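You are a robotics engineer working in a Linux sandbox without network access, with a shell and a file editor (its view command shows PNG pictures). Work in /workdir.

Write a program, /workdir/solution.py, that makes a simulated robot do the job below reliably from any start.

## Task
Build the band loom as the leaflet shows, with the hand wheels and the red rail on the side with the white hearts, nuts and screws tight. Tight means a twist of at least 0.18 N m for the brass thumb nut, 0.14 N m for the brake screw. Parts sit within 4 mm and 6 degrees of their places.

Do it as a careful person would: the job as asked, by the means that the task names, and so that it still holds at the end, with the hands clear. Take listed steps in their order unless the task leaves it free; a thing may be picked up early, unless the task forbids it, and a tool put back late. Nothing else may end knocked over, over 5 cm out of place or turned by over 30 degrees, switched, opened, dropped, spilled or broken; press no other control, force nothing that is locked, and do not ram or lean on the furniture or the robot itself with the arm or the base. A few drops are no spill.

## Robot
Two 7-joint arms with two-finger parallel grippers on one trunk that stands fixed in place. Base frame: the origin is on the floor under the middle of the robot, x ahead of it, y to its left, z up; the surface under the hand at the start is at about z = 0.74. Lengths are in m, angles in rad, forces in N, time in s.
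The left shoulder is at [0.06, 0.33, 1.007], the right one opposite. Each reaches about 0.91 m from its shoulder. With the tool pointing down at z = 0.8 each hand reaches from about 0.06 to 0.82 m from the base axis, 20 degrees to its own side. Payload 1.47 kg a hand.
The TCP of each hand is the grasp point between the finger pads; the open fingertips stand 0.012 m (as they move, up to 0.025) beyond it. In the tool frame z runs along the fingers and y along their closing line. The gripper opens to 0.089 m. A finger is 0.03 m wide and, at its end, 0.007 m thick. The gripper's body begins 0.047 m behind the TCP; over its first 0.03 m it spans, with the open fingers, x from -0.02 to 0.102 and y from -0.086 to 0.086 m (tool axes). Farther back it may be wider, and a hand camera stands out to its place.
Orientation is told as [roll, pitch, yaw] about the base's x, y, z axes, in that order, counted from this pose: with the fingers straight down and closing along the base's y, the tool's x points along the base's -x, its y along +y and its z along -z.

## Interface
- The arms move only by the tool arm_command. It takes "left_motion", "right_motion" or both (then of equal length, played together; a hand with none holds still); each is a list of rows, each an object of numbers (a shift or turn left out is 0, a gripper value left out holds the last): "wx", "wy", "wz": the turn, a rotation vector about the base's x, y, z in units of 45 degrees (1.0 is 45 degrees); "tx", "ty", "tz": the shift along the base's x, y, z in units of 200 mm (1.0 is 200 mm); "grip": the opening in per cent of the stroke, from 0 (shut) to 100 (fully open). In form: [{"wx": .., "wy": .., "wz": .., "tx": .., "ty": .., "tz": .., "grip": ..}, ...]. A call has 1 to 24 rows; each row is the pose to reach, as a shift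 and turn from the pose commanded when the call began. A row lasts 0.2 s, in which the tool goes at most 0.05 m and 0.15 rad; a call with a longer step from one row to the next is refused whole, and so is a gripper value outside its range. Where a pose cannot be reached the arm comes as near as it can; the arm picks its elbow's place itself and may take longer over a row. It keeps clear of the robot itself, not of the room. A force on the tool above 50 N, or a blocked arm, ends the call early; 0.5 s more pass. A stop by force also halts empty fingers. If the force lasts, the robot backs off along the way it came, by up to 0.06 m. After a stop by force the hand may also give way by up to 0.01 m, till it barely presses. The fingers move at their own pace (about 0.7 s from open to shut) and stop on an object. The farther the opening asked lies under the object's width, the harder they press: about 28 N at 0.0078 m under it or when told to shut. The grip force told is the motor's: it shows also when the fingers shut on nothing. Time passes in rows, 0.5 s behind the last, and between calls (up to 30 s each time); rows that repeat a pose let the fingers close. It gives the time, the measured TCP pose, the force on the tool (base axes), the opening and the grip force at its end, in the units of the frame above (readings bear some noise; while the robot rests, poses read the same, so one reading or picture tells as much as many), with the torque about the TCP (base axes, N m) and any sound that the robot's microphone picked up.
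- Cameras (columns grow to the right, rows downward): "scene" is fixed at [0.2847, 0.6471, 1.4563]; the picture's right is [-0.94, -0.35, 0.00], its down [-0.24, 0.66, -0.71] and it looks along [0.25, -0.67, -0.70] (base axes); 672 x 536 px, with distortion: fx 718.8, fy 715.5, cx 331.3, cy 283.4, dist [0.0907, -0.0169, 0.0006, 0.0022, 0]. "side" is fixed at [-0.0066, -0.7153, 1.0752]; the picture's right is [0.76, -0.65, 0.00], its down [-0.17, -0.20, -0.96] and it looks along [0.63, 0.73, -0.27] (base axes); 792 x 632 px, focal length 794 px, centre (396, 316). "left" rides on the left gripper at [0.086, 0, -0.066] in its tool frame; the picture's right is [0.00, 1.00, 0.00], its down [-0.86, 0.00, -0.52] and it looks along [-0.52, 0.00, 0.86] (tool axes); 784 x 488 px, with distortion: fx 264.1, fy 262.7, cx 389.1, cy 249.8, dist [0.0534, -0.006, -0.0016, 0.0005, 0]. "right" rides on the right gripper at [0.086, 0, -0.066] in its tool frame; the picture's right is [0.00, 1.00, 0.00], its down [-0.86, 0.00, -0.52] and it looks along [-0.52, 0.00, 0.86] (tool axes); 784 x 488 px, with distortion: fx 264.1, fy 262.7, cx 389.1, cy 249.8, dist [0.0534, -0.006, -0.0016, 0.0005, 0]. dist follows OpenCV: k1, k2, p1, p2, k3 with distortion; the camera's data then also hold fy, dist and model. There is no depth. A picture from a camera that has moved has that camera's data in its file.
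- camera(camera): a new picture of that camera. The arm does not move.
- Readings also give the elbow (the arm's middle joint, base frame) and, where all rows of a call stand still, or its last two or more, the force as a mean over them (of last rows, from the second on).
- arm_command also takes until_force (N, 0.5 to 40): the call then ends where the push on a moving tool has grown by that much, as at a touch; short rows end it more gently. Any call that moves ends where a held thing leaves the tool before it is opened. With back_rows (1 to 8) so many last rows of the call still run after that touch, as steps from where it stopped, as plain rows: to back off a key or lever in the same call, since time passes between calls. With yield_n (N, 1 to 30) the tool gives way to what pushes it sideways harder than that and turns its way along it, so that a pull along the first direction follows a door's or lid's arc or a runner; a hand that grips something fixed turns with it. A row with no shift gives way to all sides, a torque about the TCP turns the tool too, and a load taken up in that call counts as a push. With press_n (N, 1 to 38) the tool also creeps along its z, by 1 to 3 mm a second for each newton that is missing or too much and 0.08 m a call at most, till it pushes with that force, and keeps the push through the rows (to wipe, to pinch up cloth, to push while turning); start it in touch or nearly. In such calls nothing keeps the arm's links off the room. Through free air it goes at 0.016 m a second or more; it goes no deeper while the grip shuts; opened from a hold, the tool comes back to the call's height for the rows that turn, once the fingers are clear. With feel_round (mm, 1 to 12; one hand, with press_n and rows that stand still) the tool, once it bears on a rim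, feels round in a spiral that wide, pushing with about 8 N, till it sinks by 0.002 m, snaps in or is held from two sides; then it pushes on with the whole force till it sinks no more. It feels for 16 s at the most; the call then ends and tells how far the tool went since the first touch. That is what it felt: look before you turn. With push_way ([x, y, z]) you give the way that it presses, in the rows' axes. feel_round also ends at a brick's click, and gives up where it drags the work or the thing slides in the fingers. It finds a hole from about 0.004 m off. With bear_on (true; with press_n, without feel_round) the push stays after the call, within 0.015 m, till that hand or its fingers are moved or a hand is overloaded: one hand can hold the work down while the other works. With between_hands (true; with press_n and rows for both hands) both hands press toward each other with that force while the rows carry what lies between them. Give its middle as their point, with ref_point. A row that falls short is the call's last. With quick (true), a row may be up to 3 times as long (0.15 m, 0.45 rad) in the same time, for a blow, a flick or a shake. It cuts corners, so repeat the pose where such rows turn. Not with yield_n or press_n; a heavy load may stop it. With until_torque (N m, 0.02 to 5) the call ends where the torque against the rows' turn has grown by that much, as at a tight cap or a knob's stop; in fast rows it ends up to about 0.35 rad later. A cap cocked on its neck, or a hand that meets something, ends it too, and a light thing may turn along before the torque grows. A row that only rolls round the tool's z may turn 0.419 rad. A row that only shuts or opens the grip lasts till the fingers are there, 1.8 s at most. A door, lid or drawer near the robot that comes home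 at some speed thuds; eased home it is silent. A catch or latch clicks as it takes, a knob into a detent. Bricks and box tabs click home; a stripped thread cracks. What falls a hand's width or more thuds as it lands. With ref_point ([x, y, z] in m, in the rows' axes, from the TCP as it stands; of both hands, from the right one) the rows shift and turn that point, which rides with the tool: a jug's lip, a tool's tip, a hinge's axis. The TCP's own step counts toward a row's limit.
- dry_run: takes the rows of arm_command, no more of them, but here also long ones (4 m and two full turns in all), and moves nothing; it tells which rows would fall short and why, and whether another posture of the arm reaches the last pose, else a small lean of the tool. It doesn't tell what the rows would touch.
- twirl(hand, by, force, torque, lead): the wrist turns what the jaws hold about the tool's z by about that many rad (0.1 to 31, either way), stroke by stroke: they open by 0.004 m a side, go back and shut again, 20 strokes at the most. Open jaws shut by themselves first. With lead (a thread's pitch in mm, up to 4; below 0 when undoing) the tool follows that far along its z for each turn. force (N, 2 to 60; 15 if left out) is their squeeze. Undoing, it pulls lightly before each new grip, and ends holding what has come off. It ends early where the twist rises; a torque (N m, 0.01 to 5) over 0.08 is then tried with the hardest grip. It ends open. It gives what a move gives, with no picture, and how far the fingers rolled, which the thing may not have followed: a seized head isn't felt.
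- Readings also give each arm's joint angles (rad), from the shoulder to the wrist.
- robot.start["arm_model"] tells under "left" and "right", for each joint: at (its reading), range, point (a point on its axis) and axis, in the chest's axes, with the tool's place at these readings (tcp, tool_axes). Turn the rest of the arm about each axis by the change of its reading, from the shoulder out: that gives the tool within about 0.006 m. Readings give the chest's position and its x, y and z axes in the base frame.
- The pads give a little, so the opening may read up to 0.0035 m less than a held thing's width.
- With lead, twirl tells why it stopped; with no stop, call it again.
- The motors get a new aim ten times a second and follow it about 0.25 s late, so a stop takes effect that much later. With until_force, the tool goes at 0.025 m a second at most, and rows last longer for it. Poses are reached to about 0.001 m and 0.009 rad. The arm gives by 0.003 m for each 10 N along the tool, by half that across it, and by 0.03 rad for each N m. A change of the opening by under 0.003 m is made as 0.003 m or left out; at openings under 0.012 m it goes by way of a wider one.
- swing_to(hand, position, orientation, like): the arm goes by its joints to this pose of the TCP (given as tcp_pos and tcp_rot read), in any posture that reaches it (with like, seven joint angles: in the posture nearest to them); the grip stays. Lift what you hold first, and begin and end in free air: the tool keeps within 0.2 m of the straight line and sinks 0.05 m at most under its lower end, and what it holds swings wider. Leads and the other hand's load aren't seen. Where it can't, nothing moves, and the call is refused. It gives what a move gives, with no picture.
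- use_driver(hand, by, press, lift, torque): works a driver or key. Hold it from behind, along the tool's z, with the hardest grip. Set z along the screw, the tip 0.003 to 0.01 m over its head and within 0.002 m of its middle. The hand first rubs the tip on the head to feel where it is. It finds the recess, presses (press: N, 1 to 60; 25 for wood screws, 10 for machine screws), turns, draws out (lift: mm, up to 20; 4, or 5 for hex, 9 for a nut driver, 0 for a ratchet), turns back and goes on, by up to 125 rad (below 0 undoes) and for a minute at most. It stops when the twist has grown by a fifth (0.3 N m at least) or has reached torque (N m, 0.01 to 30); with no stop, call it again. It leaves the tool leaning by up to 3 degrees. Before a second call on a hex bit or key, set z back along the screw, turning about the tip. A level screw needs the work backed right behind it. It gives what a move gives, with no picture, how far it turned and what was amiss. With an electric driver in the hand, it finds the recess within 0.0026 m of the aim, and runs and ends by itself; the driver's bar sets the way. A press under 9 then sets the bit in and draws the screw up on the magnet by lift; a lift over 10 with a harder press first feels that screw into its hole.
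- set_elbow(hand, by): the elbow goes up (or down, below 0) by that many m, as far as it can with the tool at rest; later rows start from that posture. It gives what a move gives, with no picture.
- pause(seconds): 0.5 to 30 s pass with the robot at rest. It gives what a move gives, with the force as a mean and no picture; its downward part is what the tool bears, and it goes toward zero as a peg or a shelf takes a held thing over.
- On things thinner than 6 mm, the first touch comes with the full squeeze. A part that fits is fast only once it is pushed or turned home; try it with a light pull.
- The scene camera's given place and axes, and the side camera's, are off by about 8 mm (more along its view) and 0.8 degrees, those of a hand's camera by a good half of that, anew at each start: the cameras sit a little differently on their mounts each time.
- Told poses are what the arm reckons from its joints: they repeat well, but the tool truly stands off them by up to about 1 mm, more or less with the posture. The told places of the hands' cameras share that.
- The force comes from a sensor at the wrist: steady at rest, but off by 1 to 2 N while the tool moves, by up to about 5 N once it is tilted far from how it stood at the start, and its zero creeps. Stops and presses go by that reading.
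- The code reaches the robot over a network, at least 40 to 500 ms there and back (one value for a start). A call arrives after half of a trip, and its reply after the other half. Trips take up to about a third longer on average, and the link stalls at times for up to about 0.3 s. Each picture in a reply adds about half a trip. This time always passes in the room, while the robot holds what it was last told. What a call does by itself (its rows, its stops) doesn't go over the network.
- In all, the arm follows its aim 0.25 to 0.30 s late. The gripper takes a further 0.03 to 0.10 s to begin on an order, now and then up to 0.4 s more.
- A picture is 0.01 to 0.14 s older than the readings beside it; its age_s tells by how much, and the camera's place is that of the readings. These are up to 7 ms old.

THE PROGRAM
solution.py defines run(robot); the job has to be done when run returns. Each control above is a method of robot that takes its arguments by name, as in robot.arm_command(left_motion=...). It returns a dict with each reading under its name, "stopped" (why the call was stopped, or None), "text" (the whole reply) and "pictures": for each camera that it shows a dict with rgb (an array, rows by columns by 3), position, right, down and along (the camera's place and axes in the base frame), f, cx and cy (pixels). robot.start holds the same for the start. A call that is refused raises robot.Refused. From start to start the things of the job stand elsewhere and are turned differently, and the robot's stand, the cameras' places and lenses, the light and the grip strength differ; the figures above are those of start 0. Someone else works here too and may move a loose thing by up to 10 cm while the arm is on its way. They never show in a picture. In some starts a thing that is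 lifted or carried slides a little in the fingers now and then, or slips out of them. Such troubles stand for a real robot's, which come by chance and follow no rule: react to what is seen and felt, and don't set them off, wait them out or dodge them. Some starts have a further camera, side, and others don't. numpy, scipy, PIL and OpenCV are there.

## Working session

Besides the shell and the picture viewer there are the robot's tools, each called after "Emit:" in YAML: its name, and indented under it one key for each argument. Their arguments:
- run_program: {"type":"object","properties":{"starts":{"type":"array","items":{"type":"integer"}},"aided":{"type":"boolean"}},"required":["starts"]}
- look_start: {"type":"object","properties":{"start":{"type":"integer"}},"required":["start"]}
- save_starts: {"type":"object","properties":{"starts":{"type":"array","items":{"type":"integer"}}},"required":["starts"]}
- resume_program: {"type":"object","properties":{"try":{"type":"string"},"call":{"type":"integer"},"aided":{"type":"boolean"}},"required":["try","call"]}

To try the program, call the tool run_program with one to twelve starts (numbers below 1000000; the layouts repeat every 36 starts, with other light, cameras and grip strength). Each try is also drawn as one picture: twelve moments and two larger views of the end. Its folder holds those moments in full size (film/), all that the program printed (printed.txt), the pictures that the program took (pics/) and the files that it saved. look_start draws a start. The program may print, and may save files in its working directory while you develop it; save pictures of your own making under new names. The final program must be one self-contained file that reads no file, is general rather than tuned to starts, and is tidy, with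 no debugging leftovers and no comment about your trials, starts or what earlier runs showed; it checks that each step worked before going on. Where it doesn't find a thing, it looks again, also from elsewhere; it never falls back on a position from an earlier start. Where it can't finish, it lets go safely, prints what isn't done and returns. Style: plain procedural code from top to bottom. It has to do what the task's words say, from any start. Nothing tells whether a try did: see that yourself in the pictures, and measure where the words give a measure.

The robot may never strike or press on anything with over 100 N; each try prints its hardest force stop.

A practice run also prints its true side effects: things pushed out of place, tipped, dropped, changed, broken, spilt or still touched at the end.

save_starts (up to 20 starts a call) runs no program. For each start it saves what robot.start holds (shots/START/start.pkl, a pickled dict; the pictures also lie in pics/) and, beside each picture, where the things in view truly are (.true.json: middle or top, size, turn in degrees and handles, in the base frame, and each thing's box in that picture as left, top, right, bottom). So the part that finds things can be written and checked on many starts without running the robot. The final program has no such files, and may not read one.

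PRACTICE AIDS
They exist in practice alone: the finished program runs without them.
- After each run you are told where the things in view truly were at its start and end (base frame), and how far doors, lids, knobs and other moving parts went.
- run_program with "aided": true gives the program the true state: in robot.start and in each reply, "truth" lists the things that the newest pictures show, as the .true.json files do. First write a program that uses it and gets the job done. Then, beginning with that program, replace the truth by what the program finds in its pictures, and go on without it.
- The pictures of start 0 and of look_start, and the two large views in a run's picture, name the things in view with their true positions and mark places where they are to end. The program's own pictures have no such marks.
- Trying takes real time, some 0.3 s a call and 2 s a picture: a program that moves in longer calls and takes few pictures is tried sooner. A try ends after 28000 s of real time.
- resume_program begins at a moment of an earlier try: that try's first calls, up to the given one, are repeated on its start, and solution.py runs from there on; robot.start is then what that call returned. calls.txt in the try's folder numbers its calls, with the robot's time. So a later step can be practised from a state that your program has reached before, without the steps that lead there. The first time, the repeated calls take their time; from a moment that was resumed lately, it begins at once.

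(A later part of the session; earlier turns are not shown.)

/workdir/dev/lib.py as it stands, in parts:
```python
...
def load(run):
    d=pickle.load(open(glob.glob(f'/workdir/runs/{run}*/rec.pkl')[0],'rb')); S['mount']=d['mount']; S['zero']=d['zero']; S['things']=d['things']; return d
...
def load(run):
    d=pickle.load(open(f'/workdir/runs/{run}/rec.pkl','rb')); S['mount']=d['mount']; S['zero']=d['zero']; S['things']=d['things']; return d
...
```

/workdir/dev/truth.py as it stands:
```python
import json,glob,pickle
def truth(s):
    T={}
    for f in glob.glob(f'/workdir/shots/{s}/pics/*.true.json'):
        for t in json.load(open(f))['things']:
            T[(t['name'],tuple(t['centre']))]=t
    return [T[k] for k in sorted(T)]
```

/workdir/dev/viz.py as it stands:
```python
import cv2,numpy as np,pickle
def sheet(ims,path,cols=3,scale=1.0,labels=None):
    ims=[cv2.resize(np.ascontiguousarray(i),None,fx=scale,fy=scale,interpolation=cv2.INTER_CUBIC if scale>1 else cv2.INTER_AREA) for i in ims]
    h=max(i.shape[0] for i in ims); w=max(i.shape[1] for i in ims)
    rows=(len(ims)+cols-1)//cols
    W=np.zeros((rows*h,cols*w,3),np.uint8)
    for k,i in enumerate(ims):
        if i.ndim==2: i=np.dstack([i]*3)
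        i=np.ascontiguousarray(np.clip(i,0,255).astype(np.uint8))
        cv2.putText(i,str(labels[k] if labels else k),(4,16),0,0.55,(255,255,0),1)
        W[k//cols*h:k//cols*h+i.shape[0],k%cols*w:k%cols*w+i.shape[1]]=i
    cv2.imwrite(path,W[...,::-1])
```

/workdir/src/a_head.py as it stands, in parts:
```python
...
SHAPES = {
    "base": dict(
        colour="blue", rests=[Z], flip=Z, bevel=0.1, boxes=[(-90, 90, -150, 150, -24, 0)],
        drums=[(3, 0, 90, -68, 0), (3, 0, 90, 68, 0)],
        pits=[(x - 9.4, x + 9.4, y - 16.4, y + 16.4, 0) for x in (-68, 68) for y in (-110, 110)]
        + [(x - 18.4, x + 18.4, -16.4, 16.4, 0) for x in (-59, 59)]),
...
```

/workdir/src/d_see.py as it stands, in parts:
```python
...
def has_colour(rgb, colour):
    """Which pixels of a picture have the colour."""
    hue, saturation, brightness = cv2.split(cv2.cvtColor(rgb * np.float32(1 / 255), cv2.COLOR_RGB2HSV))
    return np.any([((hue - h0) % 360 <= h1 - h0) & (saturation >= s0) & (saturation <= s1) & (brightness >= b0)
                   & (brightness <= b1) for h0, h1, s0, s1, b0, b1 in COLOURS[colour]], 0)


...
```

```bash
cd /workdir; cat src/h_handle.py
```

```text
# ---------------------------------------------------------------- keeping track

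def seated():
    return [seat["part"] for seat in S["seats"] if seat["part"]]


def claim(thing):
    """Notes the seat in which a thing sits, or on whose thread it stands."""
    model = S["models"][thing["kind"]]
    for seat in empty_seats(thing["kind"]):
        goal = spot_pose(seat)
        x, y, z = thing["pose"][:3, 3] - goal[:3, 3]
        z -= np.clip(z, -THREAD * bool(seat["torque"]), 0)
        angle = angles_to(model, thing["pose"][:3, :3], goal[None, :3, :3])[0]
        leeway = 3 if seat["turned"] > 6 else 1
        if length(np.array([x, y, z])) < 3 * MM * leeway and angle < np.clip(0.2 / model["radius"], 1.5, 8) * leeway:
            seat["part"] = thing


def covered(thing):
    """Whether a part lies on this one, or did when it was last seen."""
    boxes = placed_boxes(S["models"][thing["kind"]], shifted(thing["pose"], 0.01 * Z))
    parts = [(part["kind"], part["pose"]) for part in seated()]
    parts += [(part["kind"], part["last"]) for part in lost(S["things"])]
    return any(gaps(boxes, placed_boxes(S["models"][kind], T)).min() < -2 * MM
               for kind, T in parts if T[2, 3] > thing["pose"][2, 3] + 5 * MM)


def loose(things):
    return [thing for thing in things if not any(thing is part for part in seated())]


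def shift_loom(T):
    """Gives the base a new pose, and with it the parts in their seats."""
    base = every("base")[0]
    back, base["pose"] = inverse(base["pose"]), levelled(T, BASE_Z)
    for part in seated():
        part["pose"] = base["pose"] @ back @ part["pose"]


def refit(thing, views, others):
    """Fits a resting thing anew in close views; gives how well and how fully it shows there, and its pose."""
    kind = thing["kind"]
    flat = laid_flat(S["models"][kind], thing["pose"])
    give = 0.002 if flat is not None and length(step_between(flat, thing["pose"])[3:]) < 0.02 else 0.02
    spread = (0.002, 0.002, give / 20, give, give, 0.05)
    T = fit_pose(kind, thing["pose"], views, others, (6, 4, 3, 2, 1.5, 1.5), spread)
    return *agreement(kind, T, views, others), T


def follow_loom(views, held=()):
    """Measures the base anew, for the work may have dragged it; tells how well it shows."""
    base, fits = every("base")[0], []
    model, others, start = S["models"]["base"], known([base]) + list(held), base["pose"]
    x, y, angle = (a.ravel() for a in np.meshgrid(np.arange(-24, 25, 2), np.arange(-24, 25, 2), np.arange(-6, 7)))
    tries, scores = start @ pose(np.c_[x, y, 0 * x] * MM, turn(Z, angle)), np.zeros(len(x))
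    for view in views:
        edges = shown_edges(model, start, view, others)[::2]
        if len(edges):
            scores += len(edges) * outline_match(model, tries, prepared(view, "blue", ()), 2 * MM, edges)[1]
    for T, bonus in ((start, 0.03), (tries[np.argmax(scores)], 0)):
        shift_loom(T)
        score, count, T = refit(base, views, others)
        fits.append((score * (count > 0.05) + bonus, T))
    score, T = max(fits, key=lambda fit: fit[0])
    log("loom", np.round([fit[0] for fit in fits], 2), (step_between(start, T) * 1000)[[0, 1, 5]].round(1))
    shift_loom(T if score > SURE else start)
    return score


def lose(thing):
    """Notes that a thing is not known to be where it was."""
    thing.update(last=thing["pose"], pose=None)
    for seat in S["seats"]:
        if seat["part"] is thing:
            seat["part"] = None


def check_round(views, things):
    """Makes sure that those of the things that are near by are where they were."""
    missing = []
    for thing in things:
        near = [view for view in views if length(view["camera"][:3, 3] - thing["pose"][:3, 3]) < 0.32]
        if near and thing["kind"] not in ("mat", "leaflet", "base"):
            score, count, T = refit(thing, near, known([thing]))
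            moved = len(near) > 1 and length(T[:3, 3] - thing["pose"][:3, 3]) > (3 + thing.get("doubts", 0)) * MM
            log("   round", thing["kind"], round(score, 2), round(count, 2), (step_between(thing["pose"], T) * 1000).round(1)) if count > 0.5 and score < 0.45 or len(views) > 1 and not loose([thing]) else None
            if count > 0.5 and (moved or score < 0.28 - 0.14 * thing.get("doubts", 0)):
                missing.append(thing)
    for thing in missing:
        lose(thing)
    if missing:
        raise Trouble(f"the {missing[0]['kind']} does not show where it was")


def find_again(thing):
    """Looks for a thing at its last place, then round it, then everywhere."""
    last = thing["last"][:3, 3].copy()
    views = look_closer(last, 3, 0.2 + S["models"][thing["kind"]]["size"] / 3)
    find([thing], views, last, 0.012, 0.45 - 0.05 * thing.get("doubts", 0), True)
    if thing["pose"] is None and not seek([thing], views, last, 0.14):
        if thing["kind"] not in GRIPS:
            S["things"] = [other for other in S["things"] if other is not thing]
            return
        seek_everywhere([thing], views, 1)
    stayed = length(thing["pose"][:3, 3] - thing["last"][:3, 3]) < 4 * MM
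    thing.update(doubts=thing.get("doubts", 0) + 1 if stayed else 0, views=None)
    claim(thing)
    if thing["doubts"] > 1:
        check_round(views, loose(known([thing])))
    log("found again", thing["kind"], desc(thing["pose"]), round(thing["merit"], 2), stayed, "loose" if loose([thing]) else "seated")


def check_loom():
    """Looks at the loom from several sides, follows it if it was moved, and checks the parts that may have left it."""
    base = every("base")[0]
    views = look_closer(on_base(0, 0, 20), 3, 0.24)
    if follow_loom(views) < SURE:
        things, S["things"] = S["things"], [thing for thing in S["things"] if thing["kind"] == "mat"]
        fits = [c for c in candidates("base", views, base["pose"][:3, 3], 0.13, 0, 2) if c["merit"] > 0.25]
        S["things"] = things
        if fits:
            shift_loom(aligned(S["models"]["base"], base["pose"], max(fits, key=lambda c: c["merit"])["pose"]))
            follow_loom(views)
    parts = [seat["part"] for seat in S["seats"] if seat["part"] and not (seat["torque"] and seat["tight"])]
    check_round(views, [part for part in parts if not covered(part)])


def locate(spot, view, held=()):
    """Measures in a picture what a spot is on; tells whether that shows."""
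    under = spot["on"]
    if under["kind"] == "mat":
        return True
    if follow_loom([view], held) < SURE and under["kind"] == "base":
        return False
    if under["kind"] != "base":
        score, _, T = refit(under, [view], known([under]) + list(held))
        log("ref", round(score, 2), (step_between(under["pose"], T) * 1000).round(1))
        if score < LIKELY:
            return False
        under["pose"] = T
    return True


# ---------------------------------------------------------------- picking up and setting down

def reach_in(hand, tool):
    """Goes the last stretch along the fingers; tells whether they got there without meeting anything."""
    rows = [backed(tool, d * MM) for d in (10, 7.5, 5, 2.5, 0)]
    stopped = move(hand, backed(tool, 0.04), rest=1) or move(hand, rows, until_force=4)
    return not stopped or length(step_between(tool, tool_pose(hand))[:3]) < 3 * MM


def back_off(hand, gap):
    grip(hand, gap)
    move(hand, backed(tool_pose(hand), APPROACH), pace=0.4, rest=1)


def pick_up(way):
    """Looks at the part from close by, grips it and lifts it."""
    hand, thing, gap = way["hand"], way["thing"], way["width"] + way["play"]
    travel(hand, backed(way["take"], APPROACH), gap)
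    view = take_view(hand)
    score, _, T = refit(thing, [view], known([thing]))
    step, doubts = step_between(thing["pose"], T), thing.get("doubts", 0)
    log("pick", thing["kind"], round(score, 2), (step * 1000).round(1), desc(T))
    if (score < 0.48 - 0.12 * doubts or length(step[:3]) > 5 * MM * (1 + doubts)
            or twin_gain(thing["kind"], T, [view], known([thing])) > 4 * (1 + doubts)):
        lose(thing)
        raise Trouble(f"the {thing['kind']} does not show where it was")
    tool, thing["pose"] = T @ inverse(thing["pose"]) @ way["take"], T
    check_round([view], loose(known([thing])))
    depth, reached = depth_of(thing), reach_in(hand, tool)
    if reached:
        grip(hand, 0)
    lose(thing)
    if not reached or not -2.8 * MM < finger_gap(hand) - way["width"] < 1.2 * MM:
        S["failed"].append((hand, way["take"]))
        back_off(hand, gap)
        raise Trouble(f"the {thing['kind']} was not gripped as planned")
    off = apply(inverse(tool_pose(hand)), tool[:3, 3]) * [1, 0, 1]
    thing.update(in_hand=pose(off) @ inverse(way["grip"]), width=finger_gap(hand), doubts=0)
    S["held"][hand] = thing
    if move(hand, shifted(tool_pose(hand), Z * (depth + HOVER)), pace=0.3, until_force=7):
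        let_go(hand, gap)
        lose(thing)
        raise Trouble(f"the {thing['kind']} could not be lifted")


def see_in_hand(hand, view, doubt=0.1):
    """Measures how the part sits between the fingers; a slide has to fit better than no slide by the doubt."""
    thing, tool, others = S["held"][hand], view["tool"], known()
    kind, start, view = thing["kind"], view["tool"] @ thing["in_hand"], dict(view, gap=view["gap"] + 3 * MM)
    model, level = S["models"][kind], unit(np.cross(tool[:3, 1], Z))
    axes = np.stack([level, tool[:3, 1], np.cross(level, tool[:3, 1])], 1)
    pad = pose(apply(tool, Z * (tip_reach(thing["width"]) - 6 * MM)), axes)
    expected = len(shown_edges(model, start, view, others))

    def fit(shift, angle, spread, doubt):
        guess = pad @ pose(np.array(shift) * MM, turn(Y, angle)) @ inverse(pad) @ start
        T = fit_pose(kind, guess, [view], others, (5, 4, 3, 2), (7e-4, 1e-3, spread[0], 0.003, spread[1], 0.003), axes)
        aside, across, rise, _, angle, _ = step_between(np.eye(4), inverse(pad) @ T @ inverse(start) @ pad)
        shown = min(len(shown_edges(model, T, view, others)) / max(expected, 1), 1)
        cost = doubt * (2 if -rise < 2 * MM and abs(angle) < 0.1 else 1) + 15 * abs(aside) + max(-4 * rise, 30 * rise)
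        cost += (0.35 + (9 if model["round"] else 3) * doubt) * abs(angle)
        return agreement(kind, T, [view], others)[0] * shown - cost, across / MM, T

    fits = [fit((aside, across, 0), 0, (15e-5, 0.002), 0) for aside in (-1.5, 0, 1.5) for across in (-1.5, 0, 1.5)]
    across = max(fits, key=lambda fit: fit[0])[1]
    fits += [fit((0, across, -drop), angle, (0.004, 0.04), doubt)
             for drop in (-3, 0, 3, 6, 10, 15) for angle in (0, -6, 6, -13, 13, -22, 22)]
    worth, _, T = max(fits, key=lambda fit: fit[0])
    log("in hand", *[f"{f[0]:.2f} {(step_between(np.eye(4), inverse(pad) @ f[2] @ inverse(start) @ pad) * 1000)[[0, 1, 2, 4]].round(1)}" for f in (max(fits[:9], key=lambda fit: fit[0]), max(fits[9:], key=lambda fit: fit[0]))], "SLID" * bool(worth > max(f[0] for f in fits[:9])))
    if worth > 0.22:
        thing["in_hand"] = inverse(tool) @ T
    return worth


def line_up(way, doubt):
    """Holds the part over its spot and measures both in one picture; gives the tool pose that seats it."""
    hand, thing, spot, tool = way["hand"], way["thing"], way["spot"], way["put"]
    model, checked = S["models"][thing["kind"]], False
    for _ in range(5):
        tool = aligned(model, tool @ thing["in_hand"], spot_pose(spot)) @ inverse(thing["in_hand"])
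        if length(step_between(tool, way["put"]) * np.repeat([1, 0.05], 3)) > 5 * MM and np.isinf(efforts(
                tool[None], way["width"], PLAY / 2, spot["depth"], obstacles())[HANDS.index(hand), 0]):
            raise Trouble(f"the {thing['kind']} has slid too far in the fingers")
        travel(hand, shifted(tool, Z * (spot["depth"] + HOVER)))
        view = take_view(hand)
        see_in_hand(hand, view, doubt)
        if not locate(spot, view, [dict(thing, pose=view["tool"] @ thing["in_hand"])]) and not checked:
            check_loom()
            checked = True
            continue
        better = aligned(model, tool @ thing["in_hand"], spot_pose(spot)) @ inverse(thing["in_hand"])
        step = step_between(tool, better)
        if length(step[:3]) < 4 * MM and length(step[3:]) < 0.07:
            return better
    raise Trouble(f"the {thing['kind']} could not be lined up")


def sink(hand, goal, level=np.inf):
    """Lowers the tool gently onto a pose till it bears; below the level, it makes sure that it didn't just graze."""
    while True:
        rises = np.arange(tool_pose(hand)[2, 3] - goal[2, 3], 0, -1.25 * MM)[1:]
        stopped = move(hand, shifted(goal, np.outer(np.r_[rises, 0], Z)), until_force=4)
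        if not stopped or tool_pose(hand)[2, 3] > level - 0.7 * MM:
            return
        level = tool_pose(hand)[2, 3]


def lower(hand, tool, depth, patience):
    """Lowers the part into its seat; tells how much too high it ends.

    Where it meets a rim, it is lifted a little and tried at the likeliest place that has not failed yet,
    and rather on the side to which the rim pushes it.
    """
    across = unit(tool[:3, 1] * [1, 1, 0])
    grid = np.stack(np.meshgrid(np.arange(-16, 17), np.arange(-12, 13)), 2) * 0.2
    prior, shifts = np.exp(-length(grid / [0.8, 0.6])), MM * grid @ [np.cross(Z, across), across]
    aim, lift, level, tries, unloaded = tool, depth + HOVER, np.inf, 0, contact_force(hand)
    while True:
        move(hand, [pose([*tool_pose(hand)[:2, 3], tool[2, 3] + lift], tool[:3, :3]), shifted(aim, lift * Z)], rest=1)
        sink(hand, shifted(aim, -5 * MM * Z), tool[2, 3] + level)
        here, push = tool_pose(hand)[:3, 3], (contact_force(hand) - unloaded)[:2]
        left, tries = here[2] - tool[2, 3], tries - 1
        log("left", round(left * 1000, 1), "aim, at", (np.array([np.cross(Z, across), across]) @ np.c_[aim[:3, 3] - tool[:3, 3], here - tool[:3, 3]] * 1000).T.ravel().round(1), "push", (np.array([np.cross(Z, across), across])[:, :2] @ push).round(1))
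        if left < level - 3 * MM:
            level, aims, chances, tries = left, shifted(aim, shifts), prior, 6 if left < SLACK else patience
        if left < 2 * MM or not tries:
            return left
        away = aims[..., :2, 3] - here[:2]
        chances = chances * (1 - 0.85 * np.exp(-(length(away) / (0.55 * MM)) ** 4))
        chances = chances * (1 - 0.3 * np.exp(-(length(aims[..., :2, 3] - aim[:2, 3]) / (0.4 * MM)) ** 2))
        chances = chances * np.exp(np.clip(length(push) - 1.2, 0, 1) * np.tanh(away @ unit(push) / (0.5 * MM)))
        aim, lift = aims.reshape(-1, 4, 4)[np.argmax(cv2.GaussianBlur(chances, (0, 0), 2))], left + 2.5 * MM


def let_go(hand, gap):
    thing = S["held"][hand]
    thing["pose"], S["held"][hand] = tool_pose(hand) @ thing["in_hand"], None
    back_off(hand, gap)


def set_down(way):
    """Sets the held part in its spot, lets go, and sees that it stays there.

    A toppled post that will not enter its pit is taken to be on its head.  A screw may roll or tip on the mat,
    and a part that is put aside may have sat askew in the fingers, so these have to be found anew.
    """
    hand, thing, spot, left = way["hand"], way["thing"], way["spot"], 0
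    for doubt in (0.1, 0.03):
        tool = line_up(way, doubt)
        if spot["depth"]:
            left = lower(hand, tool, spot["depth"], 10 if thing.get("toppled") else 32)
        else:
            sink(hand, shifted(tool, -0.015 * Z))
        if left < SLACK:
            break
        move(hand, shifted(tool_pose(hand), Z * (spot["depth"] + HOVER - left)), pace=0.2)
    else:
        if thing.get("toppled") and left < 0.02:
            thing["in_hand"] = thing["in_hand"] @ pose(R=turn(Y, 180))
        raise Trouble(f"the {thing['kind']} did not go in")
    let_go(hand, way["width"] + way["play"])
    view = take_view(hand)
    shown = locate(spot, view, [thing])
    thing["pose"] = aligned(S["models"][thing["kind"]], thing["pose"], spot_pose(spot))
    score, _, T = refit(thing, [view], known([thing]))
    step = step_between(thing["pose"], T)
    log("placed", round(score, 2), (step * 1000).round(1))
    if "torque" in spot:
        spot.update(tight=not spot["torque"], turned=0)
    if not shown or left > 3 * MM or score < 0.35 or length(step[:3]) > 2.5 * MM or length(step[3:]) > 0.08:
        lose(thing)
        raise Trouble(f"the {thing['kind']} needs a second look")
    if spot["on"]["kind"] == "mat" or "rail" in thing["kind"]:
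        thing["pose"] = T
    claim(thing)
    if spot["on"]["kind"] == "mat" and (thing["kind"] == "screw" or "take" not in way):
        lose(thing)
    check_round([view], loose(known([thing])))


def put_aside(hand):
    """Sets the held part down on the mat or back in its holder; failing that, on what is under it."""
    thing, mat, around = S["held"][hand], every("mat")[0], obstacles()
    see_in_hand(hand, take_view(hand))
    grips = dict(tools=inverse(thing["in_hand"])[None], widths=np.array([thing["width"]]))
    spots = stopovers(thing, around)
    if thing["kind"] in HOLDERS and any(length(holder["pose"][:2, 3] - thing["last"][:2, 3]) < 0.01
                                        for holder in every(HOLDERS[thing["kind"]])):
        spots.append(make_spot(mat, inverse(mat["pose"]) @ thing["last"], 0.018))
    here, ways = tool_pose(hand), []
    for spot in spots:
        costs, tools = holds(thing["kind"], spot, around, grips, np.array([True]), PLAY / 2)
        cost, put = costs[HANDS.index(hand), 0], tools[HANDS.index(hand), 0]
        cost += 3 * length(put[:3, 3] - here[:3, 3]) - 100 * spot["depth"]
        ways.append(dict(cost=cost, hand=hand, thing=thing, spot=spot, put=put, width=thing["width"], play=PLAY / 2))
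    ways.sort(key=lambda way: way["cost"])
    for way in [way for way in ways if way["cost"] < 99][:2]:
        try:
            return set_down(way)
        except Trouble:
            if not S["held"][hand]:
                raise
    if ways:
        here = tool_pose(hand)
        travel(hand, pose([*spot_pose(ways[0]["spot"])[:2, 3], max(here[2, 3], CRUISE_Z + 0.048)], here[:3, :3]))
    let_down(hand)


def let_down(hand):
    """Lowers the held part till it bears on whatever is under it, and lets go."""
    thing = S["held"][hand]
    sink(hand, shifted(tool_pose(hand), Z * (TABLE_Z - tool_pose(hand)[2, 3])))
    let_go(hand, thing["width"] + PLAY)
    lose(thing)


def push_free(thing):
    """Pushes a part that can't be gripped where it lies into the open, with shut fingers."""
    lose(thing)
    thing["doubts"] = 1
    way = way_out(thing)
    hand, tool = way["hand"], way["tool"]
    S["failed"].append((hand, tool))
    travel(hand, backed(tool, APPROACH), 0)
    reached = reach_in(hand, tool)
    if reached and way["on_top"]:
        sink(hand, shifted(tool, -8 * MM * Z))
        move(hand, shifted(tool_pose(hand), way["shift"]), pace=0.05, press_n=4, push_way=[0, 0, -1])
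    elif reached:
        move(hand, shifted(tool, way["shift"]), pace=0.2, until_force=5)
        move(hand, shifted(tool_pose(hand), -4 * MM * unit(way["shift"])))
    back_off(hand, 0)


def free_up(thing):
    """Looks again at a part that no way leads from; if it does lie so, lifts or else pushes it into the open."""
    if not thing.get("doubts"):
        return lose(thing)
    way = any_grip(thing)
    if way["cost"] > 99 or thing["doubts"] > 4:
        return push_free(thing)
    pick_up(way)
    put_aside(way["hand"])


def fasten(seat):
    """Grips a nut or screw that stands on its thread from above, and turns it till it is tight."""
    thing, kind = seat["part"], seat["kind"]
    radius, underside = S["models"][kind]["drums"][0, :2]
    gap, rise = 2 * radius + PLAY, underside + 2 * MM + tip_reach(2 * radius) - THREAD
    tools = pose(spot_pose(seat)[:3, 3] + rise * Z, turn(Z, np.arange(0, 360, 15)) @ TOOL_AT_ZERO)
    costs = efforts(tools, 2 * radius, PLAY, HOVER, obstacles([thing]))
    k, g = np.unravel_index(np.argmin(costs), costs.shape)
    if np.isinf(costs[k, g]):
        raise Blocked(f"the {kind} can't be reached from above")
    hand = HANDS[k]
    travel(hand, backed(tools[g], APPROACH), gap)
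    on_thread(seat, take_view(hand))
    home, stopped = pose(spot_pose(seat)[:3, 3] + rise * Z, tools[g, :3, :3]), None
    if not reach_in(hand, backed(home, THREAD - thread_run(seat))):
        stopped = "the fingers met something"
        S["failed"].append((hand, tools[g]))
    for _ in range(0 if stopped else 4):
        reply = command("twirl", hand=hand, by=15, lead=PITCH / MM, torque=seat["torque"])
        stopped, seat["turned"] = reply["stopped"], seat["turned"] + abs(reply["fingers rolled"])
        if stopped:
            break
        if tool_pose(hand)[2, 3] < home[2, 3] + 0.5 * MM:
            move(hand, backed(tool_pose(hand), 2.5 * MM))
    back_off(hand, gap)
    log("turned", seat["turned"])
    drop = on_thread(seat, take_view(hand))
    if "torque" not in str(stopped) or max(drop, thread_run(seat)) < 0.75 * THREAD:
        lose(thing)
        raise Trouble(f"the {kind} is not tight: {stopped}")
    seat["tight"] = True
    thing["pose"] = aligned(S["models"][kind], thing["pose"], shifted(spot_pose(seat), -THREAD * Z))


def thread_run(seat):
    """How far the turns made so far should have taken a nut or screw down its thread."""
    return min(seat["turned"] * PITCH / (2 * np.pi), THREAD)


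def on_thread(seat, view):
    """Makes sure that a nut or screw is on its thread, and measures how far down it is."""
    thing, kind = seat["part"], seat["kind"]
    shown, axis, others = locate(seat, view), spot_pose(seat), known([thing])
    spread = (4e-4, 4e-4, 0.004, 0.01, 0.01, 1e-4)
    fits = [fit_pose(kind, shifted(axis, -drop * Z), [view], others, spread=spread)
            for drop in np.arange(0, 1.1 * THREAD, THREAD / 2)]
    score, T = max(((agreement(kind, T, [view], others)[0], T) for T in fits), key=lambda fit: fit[0])
    log("on thread", round(score, 2), (step_between(axis, T) * 1000).round(1), desc(T))
    thing["pose"] = shifted(axis, -thread_run(seat) * Z)
    if score * (shown or thing.get("doubts", 0) > 0) < 0.3 - 0.1 * thing.get("doubts", 0):
        lose(thing)
        raise Trouble(f"the {kind} does not show on its thread")
    return axis[2, 3] - T[2, 3]
```

```bash
cd /workdir; cat src/i_task.py; cat dev/stress.py; cat dev/z6.py; cat dev/z2.py; cat dev/top.py; cat dev/ed.py; cat dev/z9.py
```

```text
# ---------------------------------------------------------------- the loom

def seats():
    """The leaflet's steps 2 to 9: where each part goes, how far it slides in, and the twist that makes it tight."""
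    base, rail = every("base")[0], every("red rail")[0]
    along, across = turn(Z, 90), turn(Y, 90)
    rows = [("notched post", base, (x, y, 18), along, 16, 0) for y in (-110, 110) for x in (68, -68)]
    rows += [("grooved post", base, (x, 0, 18), turn(Z, -90 * np.sign(x)), 105, 0) for x in (59, -59)]
    rows += [("warp beam", base, (0, 110, 38), across, 20, 0), ("cloth beam", base, (0, -110, 38), across, 20, 0)]
    rows += [("red rail", base, (-68, 0, 55), along, 37, 0), ("blue rail", base, (68, 0, 55), along, 37, 0)]
    rows += [("washer", base, (x, 0, 68), along, 25, 0) for x in (68, -68)]
    rows += [("nut", base, (x, 0, 85), along, 11, 0.26) for x in (68, -68)]
    rows += [("screw", rail, (x, 0, 11), along, 14, 0.2) for x in (110, -110)]
    rows += [("heddle", base, (0, 0, 45), along, 53, 0)]
    return [make_spot(on, pose(np.array(at) * MM, R), depth * MM, kind=kind, torque=torque,
                      part=None, tight=not torque, turned=0, mishaps=0)
            for kind, on, at, R, depth, torque in rows]


def undone():
    return [seat for seat in S["seats"] if not (seat["part"] and seat["tight"])]


def recover():
    """Empties the hands and finds what is missing, after a look at the loom if it may have been pushed."""
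    missing = [thing["last"][:3, 3] for thing in lost(S["things"])]
    if any(S["held"].values()) or (missing and covers("base", np.array(missing), 0.02).any()):
        check_loom()
    for hand in HANDS:
        if S["held"][hand]:
            put_aside(hand)
    for thing in lost(S["things"]):
        find_again(thing)


def work_on(seat):
    """Makes one move toward a seat: tightens its part, brings one to it, or sets one down for a better grip."""
    if seat["part"]:
        return fasten(seat)
    parts = loose(every(seat["kind"]))
    way = plan(parts, seat)
    if way["cost"] > 99 or way["thing"].get("doubts", 0) > 4:
        free_up(way["thing"] if way["cost"] < 99 else min(parts, key=lambda p: (p.get("doubts", 0), p["merit"])))
        raise Blocked(f"no way to grip the {seat['kind']} was found")
    log("PLAN", seat["kind"], way["hand"], round(way["cost"], 1), "final" if way["spot"] is seat else "stop")
    end = way["take"]
    try:
        pick_up(way)
        end = way["put"]
        set_down(way)
    except Trouble as trouble:
        if isinstance(trouble, Blocked) or S["held"][way["hand"]]:
            S["failed"].append((way["hand"], end))
        raise


def build():
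    """Takes the leaflet's steps in their order, and after a mishap goes on from how things then stand."""
    for _ in range(120):
        try:
            recover()
            if not undone():
                check_loom()
                return
            checkpoint(undone()[0]["kind"])
            work_on(undone()[0])
        except (Trouble, S["robot"].Refused) as trouble:
            say("Trying again:", trouble)
            log("TROUBLE", trouble)
            seat = (undone() or S["seats"][-1:])[0]
            seat["mishaps"] += 1
            if seat["mishaps"] > 14:
                raise
    raise Trouble("there were too many moves")


def clear_hands():
    """Sets down what is still held, and takes both hands away from the work."""
    for hand in HANDS:
        for step in (put_aside, let_down, park):
            try:
                if S["held"][hand] or step is park:
                    step(hand)
            except (Trouble, S["robot"].Refused) as trouble:
                print("While clearing the hands:", trouble)


def run(robot):
    try:
        set_up(robot)
        find_parts(look_round())
        S["seats"] = seats()
        build()
    except Exception as trouble:
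        print(f"Giving up ({type(trouble).__name__}):", trouble)
    clear_hands()
    left = [seat["kind"] for seat in undone()] if S["seats"] else ["all parts"]
    print("Not done: " + ", ".join(left) if left else "The loom is built.")

# practice harness: drops by opening the fingers
import os
RNG=np.random.default_rng(int.from_bytes(os.urandom(4),'little')); DROPS={}
CHANCE={'notched post':(0.06,1),'grooved post':(0.1,1),'warp beam':(0.25,1),'cloth beam':(0.25,1),'red rail':(0.3,1),'blue rail':(0.3,1),'washer':(0.4,2),'nut':(0.4,2),'screw':(0.3,2),'heddle':(0.9,3)}
_logged=command; CARRY=[False]; BEGUN={}
def command(control,**k):
    h='left' if 'left_motion' in k else 'right'; held=S['held'][h]; rows=k.get(h+'_motion')
    if CARRY[0] and held and rows and len(rows)>=5 and len(k)==1 and max(np.hypot(r['tx'],r['ty']) for r in rows)>0.2:
        p,most=CHANCE[held['kind']]
        if DROPS.get(held['kind'],0)<most and RNG.random()<p:
            DROPS[held['kind']]=DROPS.get(held['kind'],0)+1; i=int(RNG.integers(1,len(rows)))
            log('DROP',held['kind'],i,len(rows)); BEGUN.clear()
            for seat in S['seats']: seat['mishaps']=0
            _logged(control,**{h+'_motion':rows[:i]+[dict(rows[i],grip=min(100,100*(held['width']+0.014)/FULL_GAP))]})
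            r=_logged(control,**{h+'_motion':[dict(grip=0)]})
            t=S['robot'].camera(camera='scene').get('truth') or []; NC[0]+=1
            log('FELL',[(q['centre'],q.get('tilt'),q.get('yaw')) for q in t if held['kind'].split()[-1] in q['name']],'base',desc(every('base')[0]['pose']))
            return r
    return _logged(control,**k)
_line_up=line_up
def line_up(way,doubt):
    CARRY[0]='take' in way
    try: return _line_up(way,doubt)
    finally: CARRY[0]=False
def fasten(seat): seat['tight']=True
class Stuck(Exception): pass
_recover=recover
def recover():
    if undone() and S['reading']['time']-BEGUN.setdefault(id(undone()[0]),S['reading']['time'])>800: raise Stuck('too long')
    _recover()
_build=build
def build():
    while undone():
        try: return _build()
        except (Trouble,Stuck) as e:
            seat=undone()[0]; print('FAILED',seat['kind'],round(S['reading']['time']),e); log('FAILED',seat['kind'],e)
            if seat['kind'] not in('washer','nut','screw'): raise
            clear_hands(); gone=[seat]+[q for q in S['seats'] if seat['kind']=='washer' and q['kind']=='nut' and q['at'][0,3]==seat['at'][0,3]]
            S['seats']=[q for q in S['seats'] if not any(q is g for g in gone)]; S['things']=known(); BEGUN.clear()
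_clear=clear_hands
def clear_hands(): print('drops',DROPS); _clear()
"""why is there no way: z6 run call"""
from top import *
offline()
for run,call in zip(sys.argv[1::2],sys.argv[2::2]):
    restore(run,call); seat=undone()[0]; kind=seat['kind']; h=loose(every(kind))[0]
    print('==',run,kind,desc(h['pose']),'up',h['pose'][2,:3].round(2),'z',h['pose'][:3,2].round(2),'base',desc(every('base')[0]['pose']),len(S['failed']))
    g=grips_of(kind); around=obstacles([h]); allg=g['widths']>0
    for play in (PLAY,PLAY/2):
        a=holds(kind,make_spot(h,np.eye(4),0.018),around,g,allg,play)[0]; b=holds(kind,seat,around,g,allg,play)[0]
        for w in np.unique(g['widths']):
            m=g['widths']==w
            f=lambda c:sorted(set((int(round(np.degrees(np.arctan2(-T[0 if w>0.02 else 1,2],-T[2,2])))),int(round(T[2,3]*1000))) for T in g['tools'][m&np.isfinite(c).any(0)]))[:14]
            print(' play',play,'w',round(w*1000,1),m.sum(),'take',np.isfinite(a[:,m]).sum(1),f(a),'\n        put',np.isfinite(b[:,m]).sum(1),f(b))
    print(show(plan([h],seat)))
from lib import *
import lib
run=sys.argv[1]
offline(0)
R=records(run)
last=R[-1]
S['mount']=last['mount']; S['zero']=last['zero']
views=[rview(r) for r in R]
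S['things']=[dict(t) for t in last['things']]
wb=every('warp beam')[0]
T=shifted(wb['pose'],[0,-0.07,0])
tiles=[]
for i,v in enumerate(views):
    uv,l=project(v,T[:3,3])
    if l[2]>0.03 and 20<uv[0]<760 and 20<uv[1]<470:
        F=fit_pose('cloth beam',T,[v],known())
        a=agreement('cloth beam',T,[v],known()); c=colour_share(S['models']['cloth beam'],T,v,known())
        pts=apply(T,S['models']['cloth beam']['body']); px=at_pixels(v['rgb'],project(v,pts)[0])
        hsv=cv2.cvtColor(px[None]*np.float32(1/255),cv2.COLOR_RGB2HSV)[0]
        print(i,v['hand'],round(l[2],2),np.round(a,2),round(c,2),np.percentile(hsv[:,0],[10,50,90]).round(),np.percentile(hsv[:,1],[10,50,90]).round(2),np.percentile(hsv[:,2],[10,50,90]).round(2))
        t=dict(kind='cloth beam',pose=T); im=overlay(v,[],crop=t,size=300); tiles.append(cv2.copyMakeBorder(im,0,300-im.shape[0],0,300-im.shape[1],0))
tiles=tiles[:20]; tiles+=[np.zeros_like(tiles[0])]*(-len(tiles)%5)
cv2.imwrite('/workdir/pics/a.png',np.vstack([np.hstack(tiles[i:i+5]) for i in range(0,len(tiles),5)])[...,::-1])
S['things']=[t for t in S['things'] if t['kind'] in('base','leaflet','mat')]
for kind in ('cloth beam','warp beam'):
  for c in candidates(kind,views[:21],on_base(60,0),(0.31,0.47),False,5): print(kind,desc(c['pose']),round(c['merit'],2))
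"""top view of a state: top.py run call ..."""
import sys; sys.path.insert(0,'/workdir/dev')
from synth import *
def restore(run,call):
    S.update(pickle.load(open(f'/workdir/runs/{run}/state{call}.pkl','rb')))
def top():
    im=np.full((620,1100,3),235,np.uint8)
    px=lambda p:np.c_[550-p[:,1]*1000+30,(0.9-p[:,0])*1000].astype(np.int32)
    for t in sorted(known(),key=lambda t:t['pose'][2,3]-(t['kind']=='mat')):
        col={'mat':(60,120,70),'base':(90,110,170),'red rail':(200,50,40),'blue rail':(40,60,200),'leaflet':(255,255,255)}.get(t['kind'],(200,170,110))
        for box in S['models'][t['kind']]['hulls']:
            h=cv2.convexHull(px(apply(t['pose'],list(itertools.product(*box.T)))))
            cv2.fillConvexPoly(im,h,col); cv2.polylines(im,[h],True,(0,0,0))
    return im
if __name__=='__main__':
    offline(); ims=[]
    for run,call in zip(sys.argv[1::2],sys.argv[2::2]):
        restore(run,call); ims.append(top())
    cv2.imwrite('pics/a.png',np.vstack(ims)[:,:,::-1])
def sub(f,a,b,n=1):
    f=f if f.startswith('/') else '/workdir/'+f
    s=open(f).read(); assert s.count(a)>=1,(f,a); open(f,'w').write(s.replace(a,b) if n==0 else s.replace(a,b,n))
def put(f,name,text):
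    """replace a whole top-level function"""
    import re
    f='/workdir/'+f; s=open(f).read(); m=re.search(r'^def '+name+r'\(.*?(?=^def |^# ---|\Z)',s,re.S|re.M); assert m,name
    end=m.end()==len(s)
    open(f,'w').write((s[:m.start()]+(text.strip('\n')+('\n' if end else '\n\n\n') if text else '')+s[m.end():]).rstrip('\n')+'\n')
"""find_again on the recorded drop cases, with the recorded views standing in for new ones"""
from top import *
offline()
def case(f):
    c=pickle.load(open(f,'rb')); restore(c['run'],c['state']); S.setdefault('gains',dict.fromkeys(HANDS,1))
    rs=c['records']; S['mount'],S['zero']=rs[0]['mount'],rs[0]['zero']
    thing=S['things'][c['index']]
    T=thing['pose'].copy(); T[:2,3]=c['p'][:2]; T[2,3]=ground_under(T[:3,3])+lowest(S['models'][c['kind']],T[:3,:3])
    for t,q in zip(S['things'],rs[0]['things']): t['pose']=q['pose']
    thing.update(pose=None,last=T,doubts=0); S['held']=dict.fromkeys(HANDS)
    return c,thing,[rview(r) for r in rs]
def run_case(f):
    c,thing,pool=case(f); used=[]
    def look_closer(point,count,distance):
        def worth(v):
            uv,l=project(v,point)
            return length(l)+0.1*any(v is u for u in used)+9*(not at_pixels(v['free'],uv) or l[2]<0.03)
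        vs=[v for v in sorted(pool,key=worth)[:count] if worth(v)<0.45]; used.extend(vs); return vs
    def everywhere(*a): raise Trouble('not found')
    lib.look_closer=look_closer; lib.seek_everywhere=everywhere; t0=time.process_time()
    try: lib.find_again(thing)
    except Trouble: pass
    tr=c['truth']; T=thing['pose']
    d=None if T is None or not tr else length(T[:3,3]-tr['centre'])*1000
    print(f.split('start')[1][:-4],c['kind'],'| NOT FOUND' if T is None else f"| {'BAD ' if d and d>(10 if 'beam' in c['kind'] else 5) else ''}d={d and round(d,1)} {desc(T)} m={thing['merit']:.2f}",'| true',tr and (tr['centre'],tr['yaw'],tr['tilt']),'%.0fs'%(time.process_time()-t0),flush=True)
if __name__=='__main__':
    fs=sorted(glob.glob('/workdir/runs/cases/*.pkl'))
    if sys.argv[1] in '01': fs=fs[int(sys.argv[1])::2]
    else: fs=[f for f in fs if any(a in f for a in sys.argv[1:])]
    for f in fs: run_case(f)
```

```bash
cd /workdir/dev; cat z3.py; echo ------; cat z4.py; echo ------; cat lib.py; echo -----; cat x7.py; echo ----; cat build.py; ls ../runs | tail -50
```

```text
"""colour casts over the recorded surveys"""
from jv import *
import collections
offline()
def true_things(s):
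    out=[]
    for t in true_list(s):
        k=t['kind']; c=np.array(t['centre']); y=t.get('yaw',0)
        if k not in S['models'] or k=='screw': continue
        if 'beam' in k: T=pose(c+[0.008,0,0],turn(Y,90))
        else: T=pose(c,turn(Z,y+(0 if k!='heddle' else 0)))
        out.append(dict(kind=k,pose=T))
    return out
res={}
for run in sys.argv[2:]:
    s=int(run.split('start')[1]); S['things']=true_things(s)
    rails=[t['pose'][:3,3] for t in S['things'] if 'rail' in t['kind']]
    views=jviews(run,1,75)[:24]; acc=collections.defaultdict(list)
    for v in views:
        for t in S['things']:
            m=S['models'][t['kind']]; P=apply(t['pose'],m['body']); uv,l=project(v,P)
            if length(l).mean()>0.42: continue
            ok=at_pixels(v['free'],uv)&(l[:,2]>0.03)&unhidden(v,P,known([t]))
            acc[t['kind'],v['hand']]+=list(at_pixels(v['rgb'],uv[ok]))
        if len(rails)==2:
            mid=np.mean(rails,0)
            for name,P in (('base',np.array([[mid[0]+x,mid[1]+y,BASE_Z] for x in(-0.02,0,0.02) for y in np.arange(-0.12,0.121,0.02)])),):
                uv,l=project(v,P); ok=at_pixels(v['free'],uv)&(l[:,2]>0.03)&(length(l)<0.45); acc[name,v['hand']]+=list(at_pixels(v['rgb'],uv[ok]))
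    res[run]={k:np.array(a) for k,a in acc.items()}
pickle.dump(res,open(sys.argv[1],'wb'))
------
from lib import *
res={**pickle.load(open('/tmp/ca.pkl','rb')),**pickle.load(open('/tmp/cb.pkl','rb'))}
import collections
rows=collections.defaultdict(list)
for run,acc in res.items():
    for (k,h),a in acc.items():
        if len(a)<40: continue
        a=a.astype(np.uint8); hsv=cv2.cvtColor(a[None]*np.float32(1/255),cv2.COLOR_RGB2HSV)[0]
        rows[k].append((has_colour(a[None],SHAPES[k]['colour']).mean(),run[9:]+h[0],np.median((hsv[:,0]+60)%360-60),np.median(hsv[:,1]),np.median(hsv[:,2])))
for k,r in rows.items():
    r.sort(); q=np.array([x[2:] for x in r])
    print(k,len(r),'median share %.2f'%np.median([x[0] for x in r]),'hue',np.percentile(q[:,0],[0,5,50,95,100]).round(),'sat',np.percentile(q[:,1],[0,5,50,95,100]).round(2),'val',np.percentile(q[:,2],[0,50,100]).round(2))
    print('    ',' | '.join('%.2f %s h%d s%.2f v%.2f'%x for x in r[:6]))
b=[(np.log(np.median(a[:,0]/a[:,1].clip(1))),np.log(np.median(a[:,2]/a[:,1].clip(1))),run[9:]+h[0]) for run,acc in res.items() for (k,h),a in acc.items() if k=='base' and len(a)>40]
q=np.array([x[:2] for x in b]); print(q.mean(0),q.std(0),np.corrcoef(q.T)[0,1]); print(sorted(b)[:5]); print(sorted(b)[-5:])
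------
"""dev: load the src modules into one namespace"""
import glob,sys,pickle,time,numpy as np,cv2
sys.path.insert(0,'/workdir/dev')
for _f in sorted(glob.glob('/workdir/src/*.py')):
    exec(compile(open(_f).read(),_f,'exec'),globals())
from viz import sheet
np.set_printoptions(precision=4,suppress=True,linewidth=170)
def offline(start=0):
    st=pickle.load(open(f'/workdir/shots/{start}/start.pkl','rb'))
    S.update(reading=st,arms=st['arm_model'],chest=np.array(st['chest position']),things=[],seats=[],failed=[],held={h:None for h in HANDS},mount={h:np.eye(4) for h in HANDS},zero={h:np.zeros(7) for h in HANDS})
    if 'models' not in S: S['models']={k:make_model(v) for k,v in SHAPES.items()}
    return st
def old_views(path,he=None):
    out=[]
    for p in pickle.load(open(path,'rb')):
        h=p['cam']
        if h not in HANDS: continue
        S['reading']=p['reading']
        if he is not None:
            e=np.load(he); S['mount'][h]=pose(e[3:],Rotation.from_rotvec(e[:3]).as_matrix().T)
        out.append(make_view(p,h,tool_pose(h),finger_gap(h)))
    return out
def overlay(view,things,sc=1,crop=None,others=(),size=None,pad=15):
    im=np.clip(view['rgb'],0,255).astype(np.uint8); lo=np.zeros(2,int)
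    H,W=im.shape[:2]
    if crop is not None:
        m=S['models'][crop['kind']]; uv=project(view,apply(crop['pose'],m['edges'][:,:3]))[0]
        lo=np.clip(uv.min(0)-pad,0,[W-10,H-10]).astype(int); hi=np.clip(uv.max(0)+pad,lo+10,[W,H]).astype(int)
        im=im[lo[1]:hi[1],lo[0]:hi[0]]
        if size: sc=size/max(im.shape[:2])
    im=np.ascontiguousarray(cv2.resize(im,None,fx=sc,fy=sc,interpolation=cv2.INTER_CUBIC))
    for t in things:
        if t['pose'] is None: continue
        e=shown_edges(S['models'][t['kind']],t['pose'],view,[o for o in others if o is not t and o['pose'] is not None])
        if not len(e): continue
        for q in (project(view,apply(t['pose'],e[:,:3]))[0]-lo+0.5)*sc-0.5:
            cv2.circle(im,(int(round(q[0])),int(round(q[1]))),1 if sc>1.1 else 0,(255,0,255),-1)
    return im
def desc(T):
    return f"{(T[:3,3]*1000).round(1).tolist()} yaw {np.degrees(np.arctan2(T[1,0],T[0,0])):.1f} tilt {np.degrees(np.arccos(np.clip(T[2,2],-1,1))):.1f}"
def load(run):
    d=pickle.load(open(glob.glob(f'/workdir/runs/{run}*/rec.pkl')[0],'rb')); S['mount']=d['mount']; S['zero']=d['zero']; S['things']=d['things']; return d
def rview(r):
    p=dict(r['picture']); p['rgb']=cv2.imdecode(p['rgb'],1); return make_view(p,r['hand'],r['tool'],r['levers'],r['gap'])
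from truth import truth
NAMES={'wooden washer':'washer','brake rail':'red rail','plain rail':'blue rail','rigid heddle':'heddle','brass thumb nut':'nut','brake screw':'screw'}
def true_list(s): return [dict(t,kind=NAMES.get(t['name'],t['name'])) for t in truth(s%36)]
SURV=['007_start0','007_start5']+[f'008_start{s}' for s in (2,3,6,8,9,12,16,19,21,30)]
def load(run):
    d=pickle.load(open(f'/workdir/runs/{run}/rec.pkl','rb')); S['mount']=d['mount']; S['zero']=d['zero']; S['things']=d['things']; return d
def records(run):
    out=[]
    with open(glob.glob(f'/workdir/runs/{run}/rec.bin')[0],'rb') as f:
        while True:
            try: out.append(pickle.load(f))
            except EOFError: return out
def at(r):
    S['mount']=r['mount']; S['zero']=r['zero']; S['things']=r['things']; return rview(r)
def runs(prefix): 
    import os
    return sorted(os.path.basename(p) for p in glob.glob('/workdir/runs/'+prefix+'*'))
_records=records
def records(run):
    R=_records(run)
    if run.startswith('012'):
        c=pickle.load(open('/workdir/dev/cal012.pkl','rb'))[run]
        for r in R:
            r['mount'],r['zero']=c['mount'],c['zero']
            for t in r['things']:
                if t['kind']=='base' and t['pose'] is not None: t['pose']=levelled(t['pose'],BASE_Z)
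    return R
def surveyed(R): return next(i for i,r in enumerate(R) if sum(t['kind']=='screw' and t['pose'] is not None for t in r['things'])==2)
-----
"""the new survey on saved pictures"""
from jv import *
for run in sys.argv[1:]:
    offline(); allv=jviews(run,1,75)[:21]; q=list(allv); out=[]; t0=time.time()
    def look(hand,target,count,distance=0.26):
        vs=[q.pop(0) for _ in range(min(count,len(q)))]
        for v in vs: place_view(v)
        return vs
    lib.look=look; lib.log=lambda *a:out.append(str(a))
    if not hasattr(lib,'_fl'): lib._fl=lib.find_leaflet
    def fl(l,v):
        s=lib._fl(l,v); T=l['pose']; out.append('%d views %.2f@%d,%d,%d'%(len(v),s,*(T[:2,3]*1000),np.degrees(np.arctan2(T[1,0],T[0,0])))); return s
    lib.find_leaflet=fl
    views=lib.look_round()
    print(run[4:],*out,desc(every('base')[0]['pose'])[:-9],'%.0f s'%(time.time()-t0),sep=' | ',flush=True)
----
"""build.py final|dev -> /workdir/solution.py"""
import sys,glob,re
src=''.join(open(f).read() for f in sorted(glob.glob('/workdir/src/*.py')))
if sys.argv[1]=='final':
    lines=[l for l in src.split('\n') if not re.match(r'\s*(log|checkpoint)\(',l)]
    src='\n'.join(lines).replace('say(','print(')
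    src=re.sub(r'\n+(# -{20})',r'\n\n\n\1',src)
else:
    rec=open('/workdir/dev/rec.py').read().split('\n',1)[1]
    rec=rec.replace('import lib,','import ').replace('from lib import S,desc\n','')
    rec=re.sub(r'^lib\.(\w+)=\1\n','',rec,flags=re.M).replace('lib.','')
    desc=re.search(r'^def desc.*?\n.*?\n',open('/workdir/dev/lib.py').read(),re.M|re.S)[0]
    src+='\n\n'+desc+rec+'\n_run=run\ndef run(robot): guarded(_run,robot)\n'
open(sys.argv[2] if len(sys.argv)>2 else '/workdir/solution.py','w').write(src)
027_start2016
027_start2018
027_start2019
027_start2021
027_start2022
027_start2023
027_start2025
027_start2026
027_start2028
027_start2029
027_start2031
028_start2025
028_start2032
028_start2033
028_start2035
028_start2036
028_start2038
028_start2039
028_start2040
028_start2042
028_start2043
028_start2045
029_start2042
029_start2045
030_start2042
031_start2045
031_start2046
031_start2048
031_start2049
031_start2050
031_start2051
031_start3001
031_start3008
031_start3015
031_start3022
031_start3029
032_start2051
033_start4000
033_start4003
033_start4006
033_start4009
033_start4012
033_start4015
033_start4018
033_start4021
033_start4024
033_start4027
033_start4031
cases
drops
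```

```bash
cd /workdir/dev; ls -la /tmp/c?.pkl; cat > z11.py <<'E'
from lib import *
res={**pickle.load(open('/tmp/ca.pkl','rb')),**pickle.load(open('/tmp/cb.pkl','rb'))}
import collections
for mode in (0,1):
  rows=collections.defaultdict(list)
  for run,acc in res.items():
    for (k,h),a in acc.items():
        if len(a)<40 or len(acc.get(('base',h),[]))<40: continue
        b=np.median(acc['base',h],0); g=np.clip(np.array([0.77,1,1.27])*b[1]/b,0.85,1.18) if mode else np.ones(3)
        a=np.minimum(a*g,255*g.min()).astype(np.uint8); hsv=cv2.cvtColor(a[None]*np.float32(1/255),cv2.COLOR_RGB2HSV)[0]
        rows[k].append((has_colour(a[None],SHAPES[k]['colour']).mean(),run[9:]+h[0],np.median((hsv[:,0]+60)%360-60),np.median(hsv[:,1]),np.median(hsv[:,2])))
  print('MODE',mode)
  for k,r in rows.items():
    r.sort(); q=np.array([x[2:] for x in r])
    print(k,len(r),'share',np.percentile([x[0] for x in r],[0,5,50]).round(2),'hue',np.percentile(q[:,0],[0,5,50,95,100]).round(),'sat',np.percentile(q[:,1],[0,5,50,95,100]).round(2),'val',np.percentile(q[:,2],[0,50,100]).round(2))
E
OMP_NUM_THREADS=1 python3 z11.py
```

```text
-rw-r--r-- 1 agent agent 653370 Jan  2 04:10 /tmp/ca.pkl
-rw-r--r-- 1 agent agent 620829 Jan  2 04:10 /tmp/cb.pkl
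MODE 0
base 126 share [0.53 0.74 0.99] hue [208. 210. 213. 215. 223.] sat [0.27 0.3  0.39 0.45 0.51] val [0.5  0.68 0.85]
cloth beam 98 share [0.28 0.75 0.96] hue [13. 36. 44. 59. 93.] sat [0.08 0.13 0.23 0.32 0.34] val [0.46 0.86 1.  ]
warp beam 123 share [0.74 0.82 0.95] hue [13. 22. 34. 40. 57.] sat [0.31 0.35 0.42 0.47 0.5 ] val [0.51 0.73 0.98]
red rail 126 share [0.63 0.73 0.88] hue [-3.  2.  6.  8. 10.] sat [0.43 0.47 0.54 0.6  0.63] val [0.37 0.75 0.93]
nut 110 share [0.35 0.64 0.9 ] hue [ 37.  39.  45.  60. 147.] sat [0.32 0.4  0.6  0.69 0.71] val [0.36 0.6  0.94]
grooved post 81 share [0.86 0.92 0.98] hue [29. 34. 39. 45. 48.] sat [0.32 0.35 0.42 0.5  0.52] val [0.45 0.63 0.92]
notched post 120 share [0.68 0.85 0.98] hue [29. 33. 39. 45. 49.] sat [0.31 0.36 0.43 0.51 0.56] val [0.42 0.57 0.79]
washer 98 share [0.21 0.41 0.7 ] hue [ 20.  24.  27.  44. 133.] sat [0.34 0.37 0.47 0.6  0.62] val [0.39 0.53 0.75]
blue rail 121 share [0.49 0.74 0.93] hue [178. 208. 212. 214. 221.] sat [0.28 0.33 0.41 0.47 0.51] val [0.34 0.63 0.83]
heddle 63 share [0.73 0.91 0.99] hue [27. 28. 30. 32. 36.] sat [0.47 0.51 0.58 0.64 0.64] val [0.44 0.6  0.85]
MODE 1
base 126 share [0.54 0.74 0.99] hue [210. 211. 212. 213. 214.] sat [0.35 0.37 0.39 0.4  0.4 ] val [0.49 0.67 0.85]
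cloth beam 98 share [0.49 0.83 0.96] hue [38. 39. 44. 52. 60.] sat [0.06 0.19 0.24 0.28 0.3 ] val [0.46 0.86 1.  ]
warp beam 123 share [0.73 0.84 0.95] hue [ 1. 20. 34. 38. 47.] sat [0.34 0.36 0.42 0.46 0.5 ] val [0.5  0.73 0.96]
red rail 126 share [0.6  0.73 0.88] hue [ 4.  5.  6.  7. 10.] sat [0.48 0.5  0.54 0.58 0.6 ] val [0.41 0.75 0.91]
nut 110 share [0.35 0.66 0.9 ] hue [ 39.  40.  44.  60. 148.] sat [0.36 0.41 0.61 0.68 0.7 ] val [0.36 0.58 0.98]
grooved post 81 share [0.86 0.91 0.98] hue [35. 37. 40. 44. 47.] sat [0.37 0.39 0.43 0.47 0.48] val [0.45 0.63 0.88]
notched post 120 share [0.65 0.87 0.98] hue [35. 36. 40. 44. 48.] sat [0.35 0.4  0.44 0.48 0.51] val [0.39 0.57 0.76]
washer 98 share [0.32 0.43 0.68] hue [ 25.  25.  27.  38. 141.] sat [0.35 0.38 0.47 0.56 0.62] val [0.4  0.54 0.74]
blue rail 121 share [0.49 0.74 0.93] hue [193. 210. 212. 213. 215.] sat [0.36 0.38 0.4  0.43 0.45] val [0.34 0.63 0.84]
heddle 63 share [0.75 0.9  0.99] hue [29. 29. 30. 32. 32.] sat [0.51 0.52 0.58 0.62 0.64] val [0.44 0.59 0.79]
```

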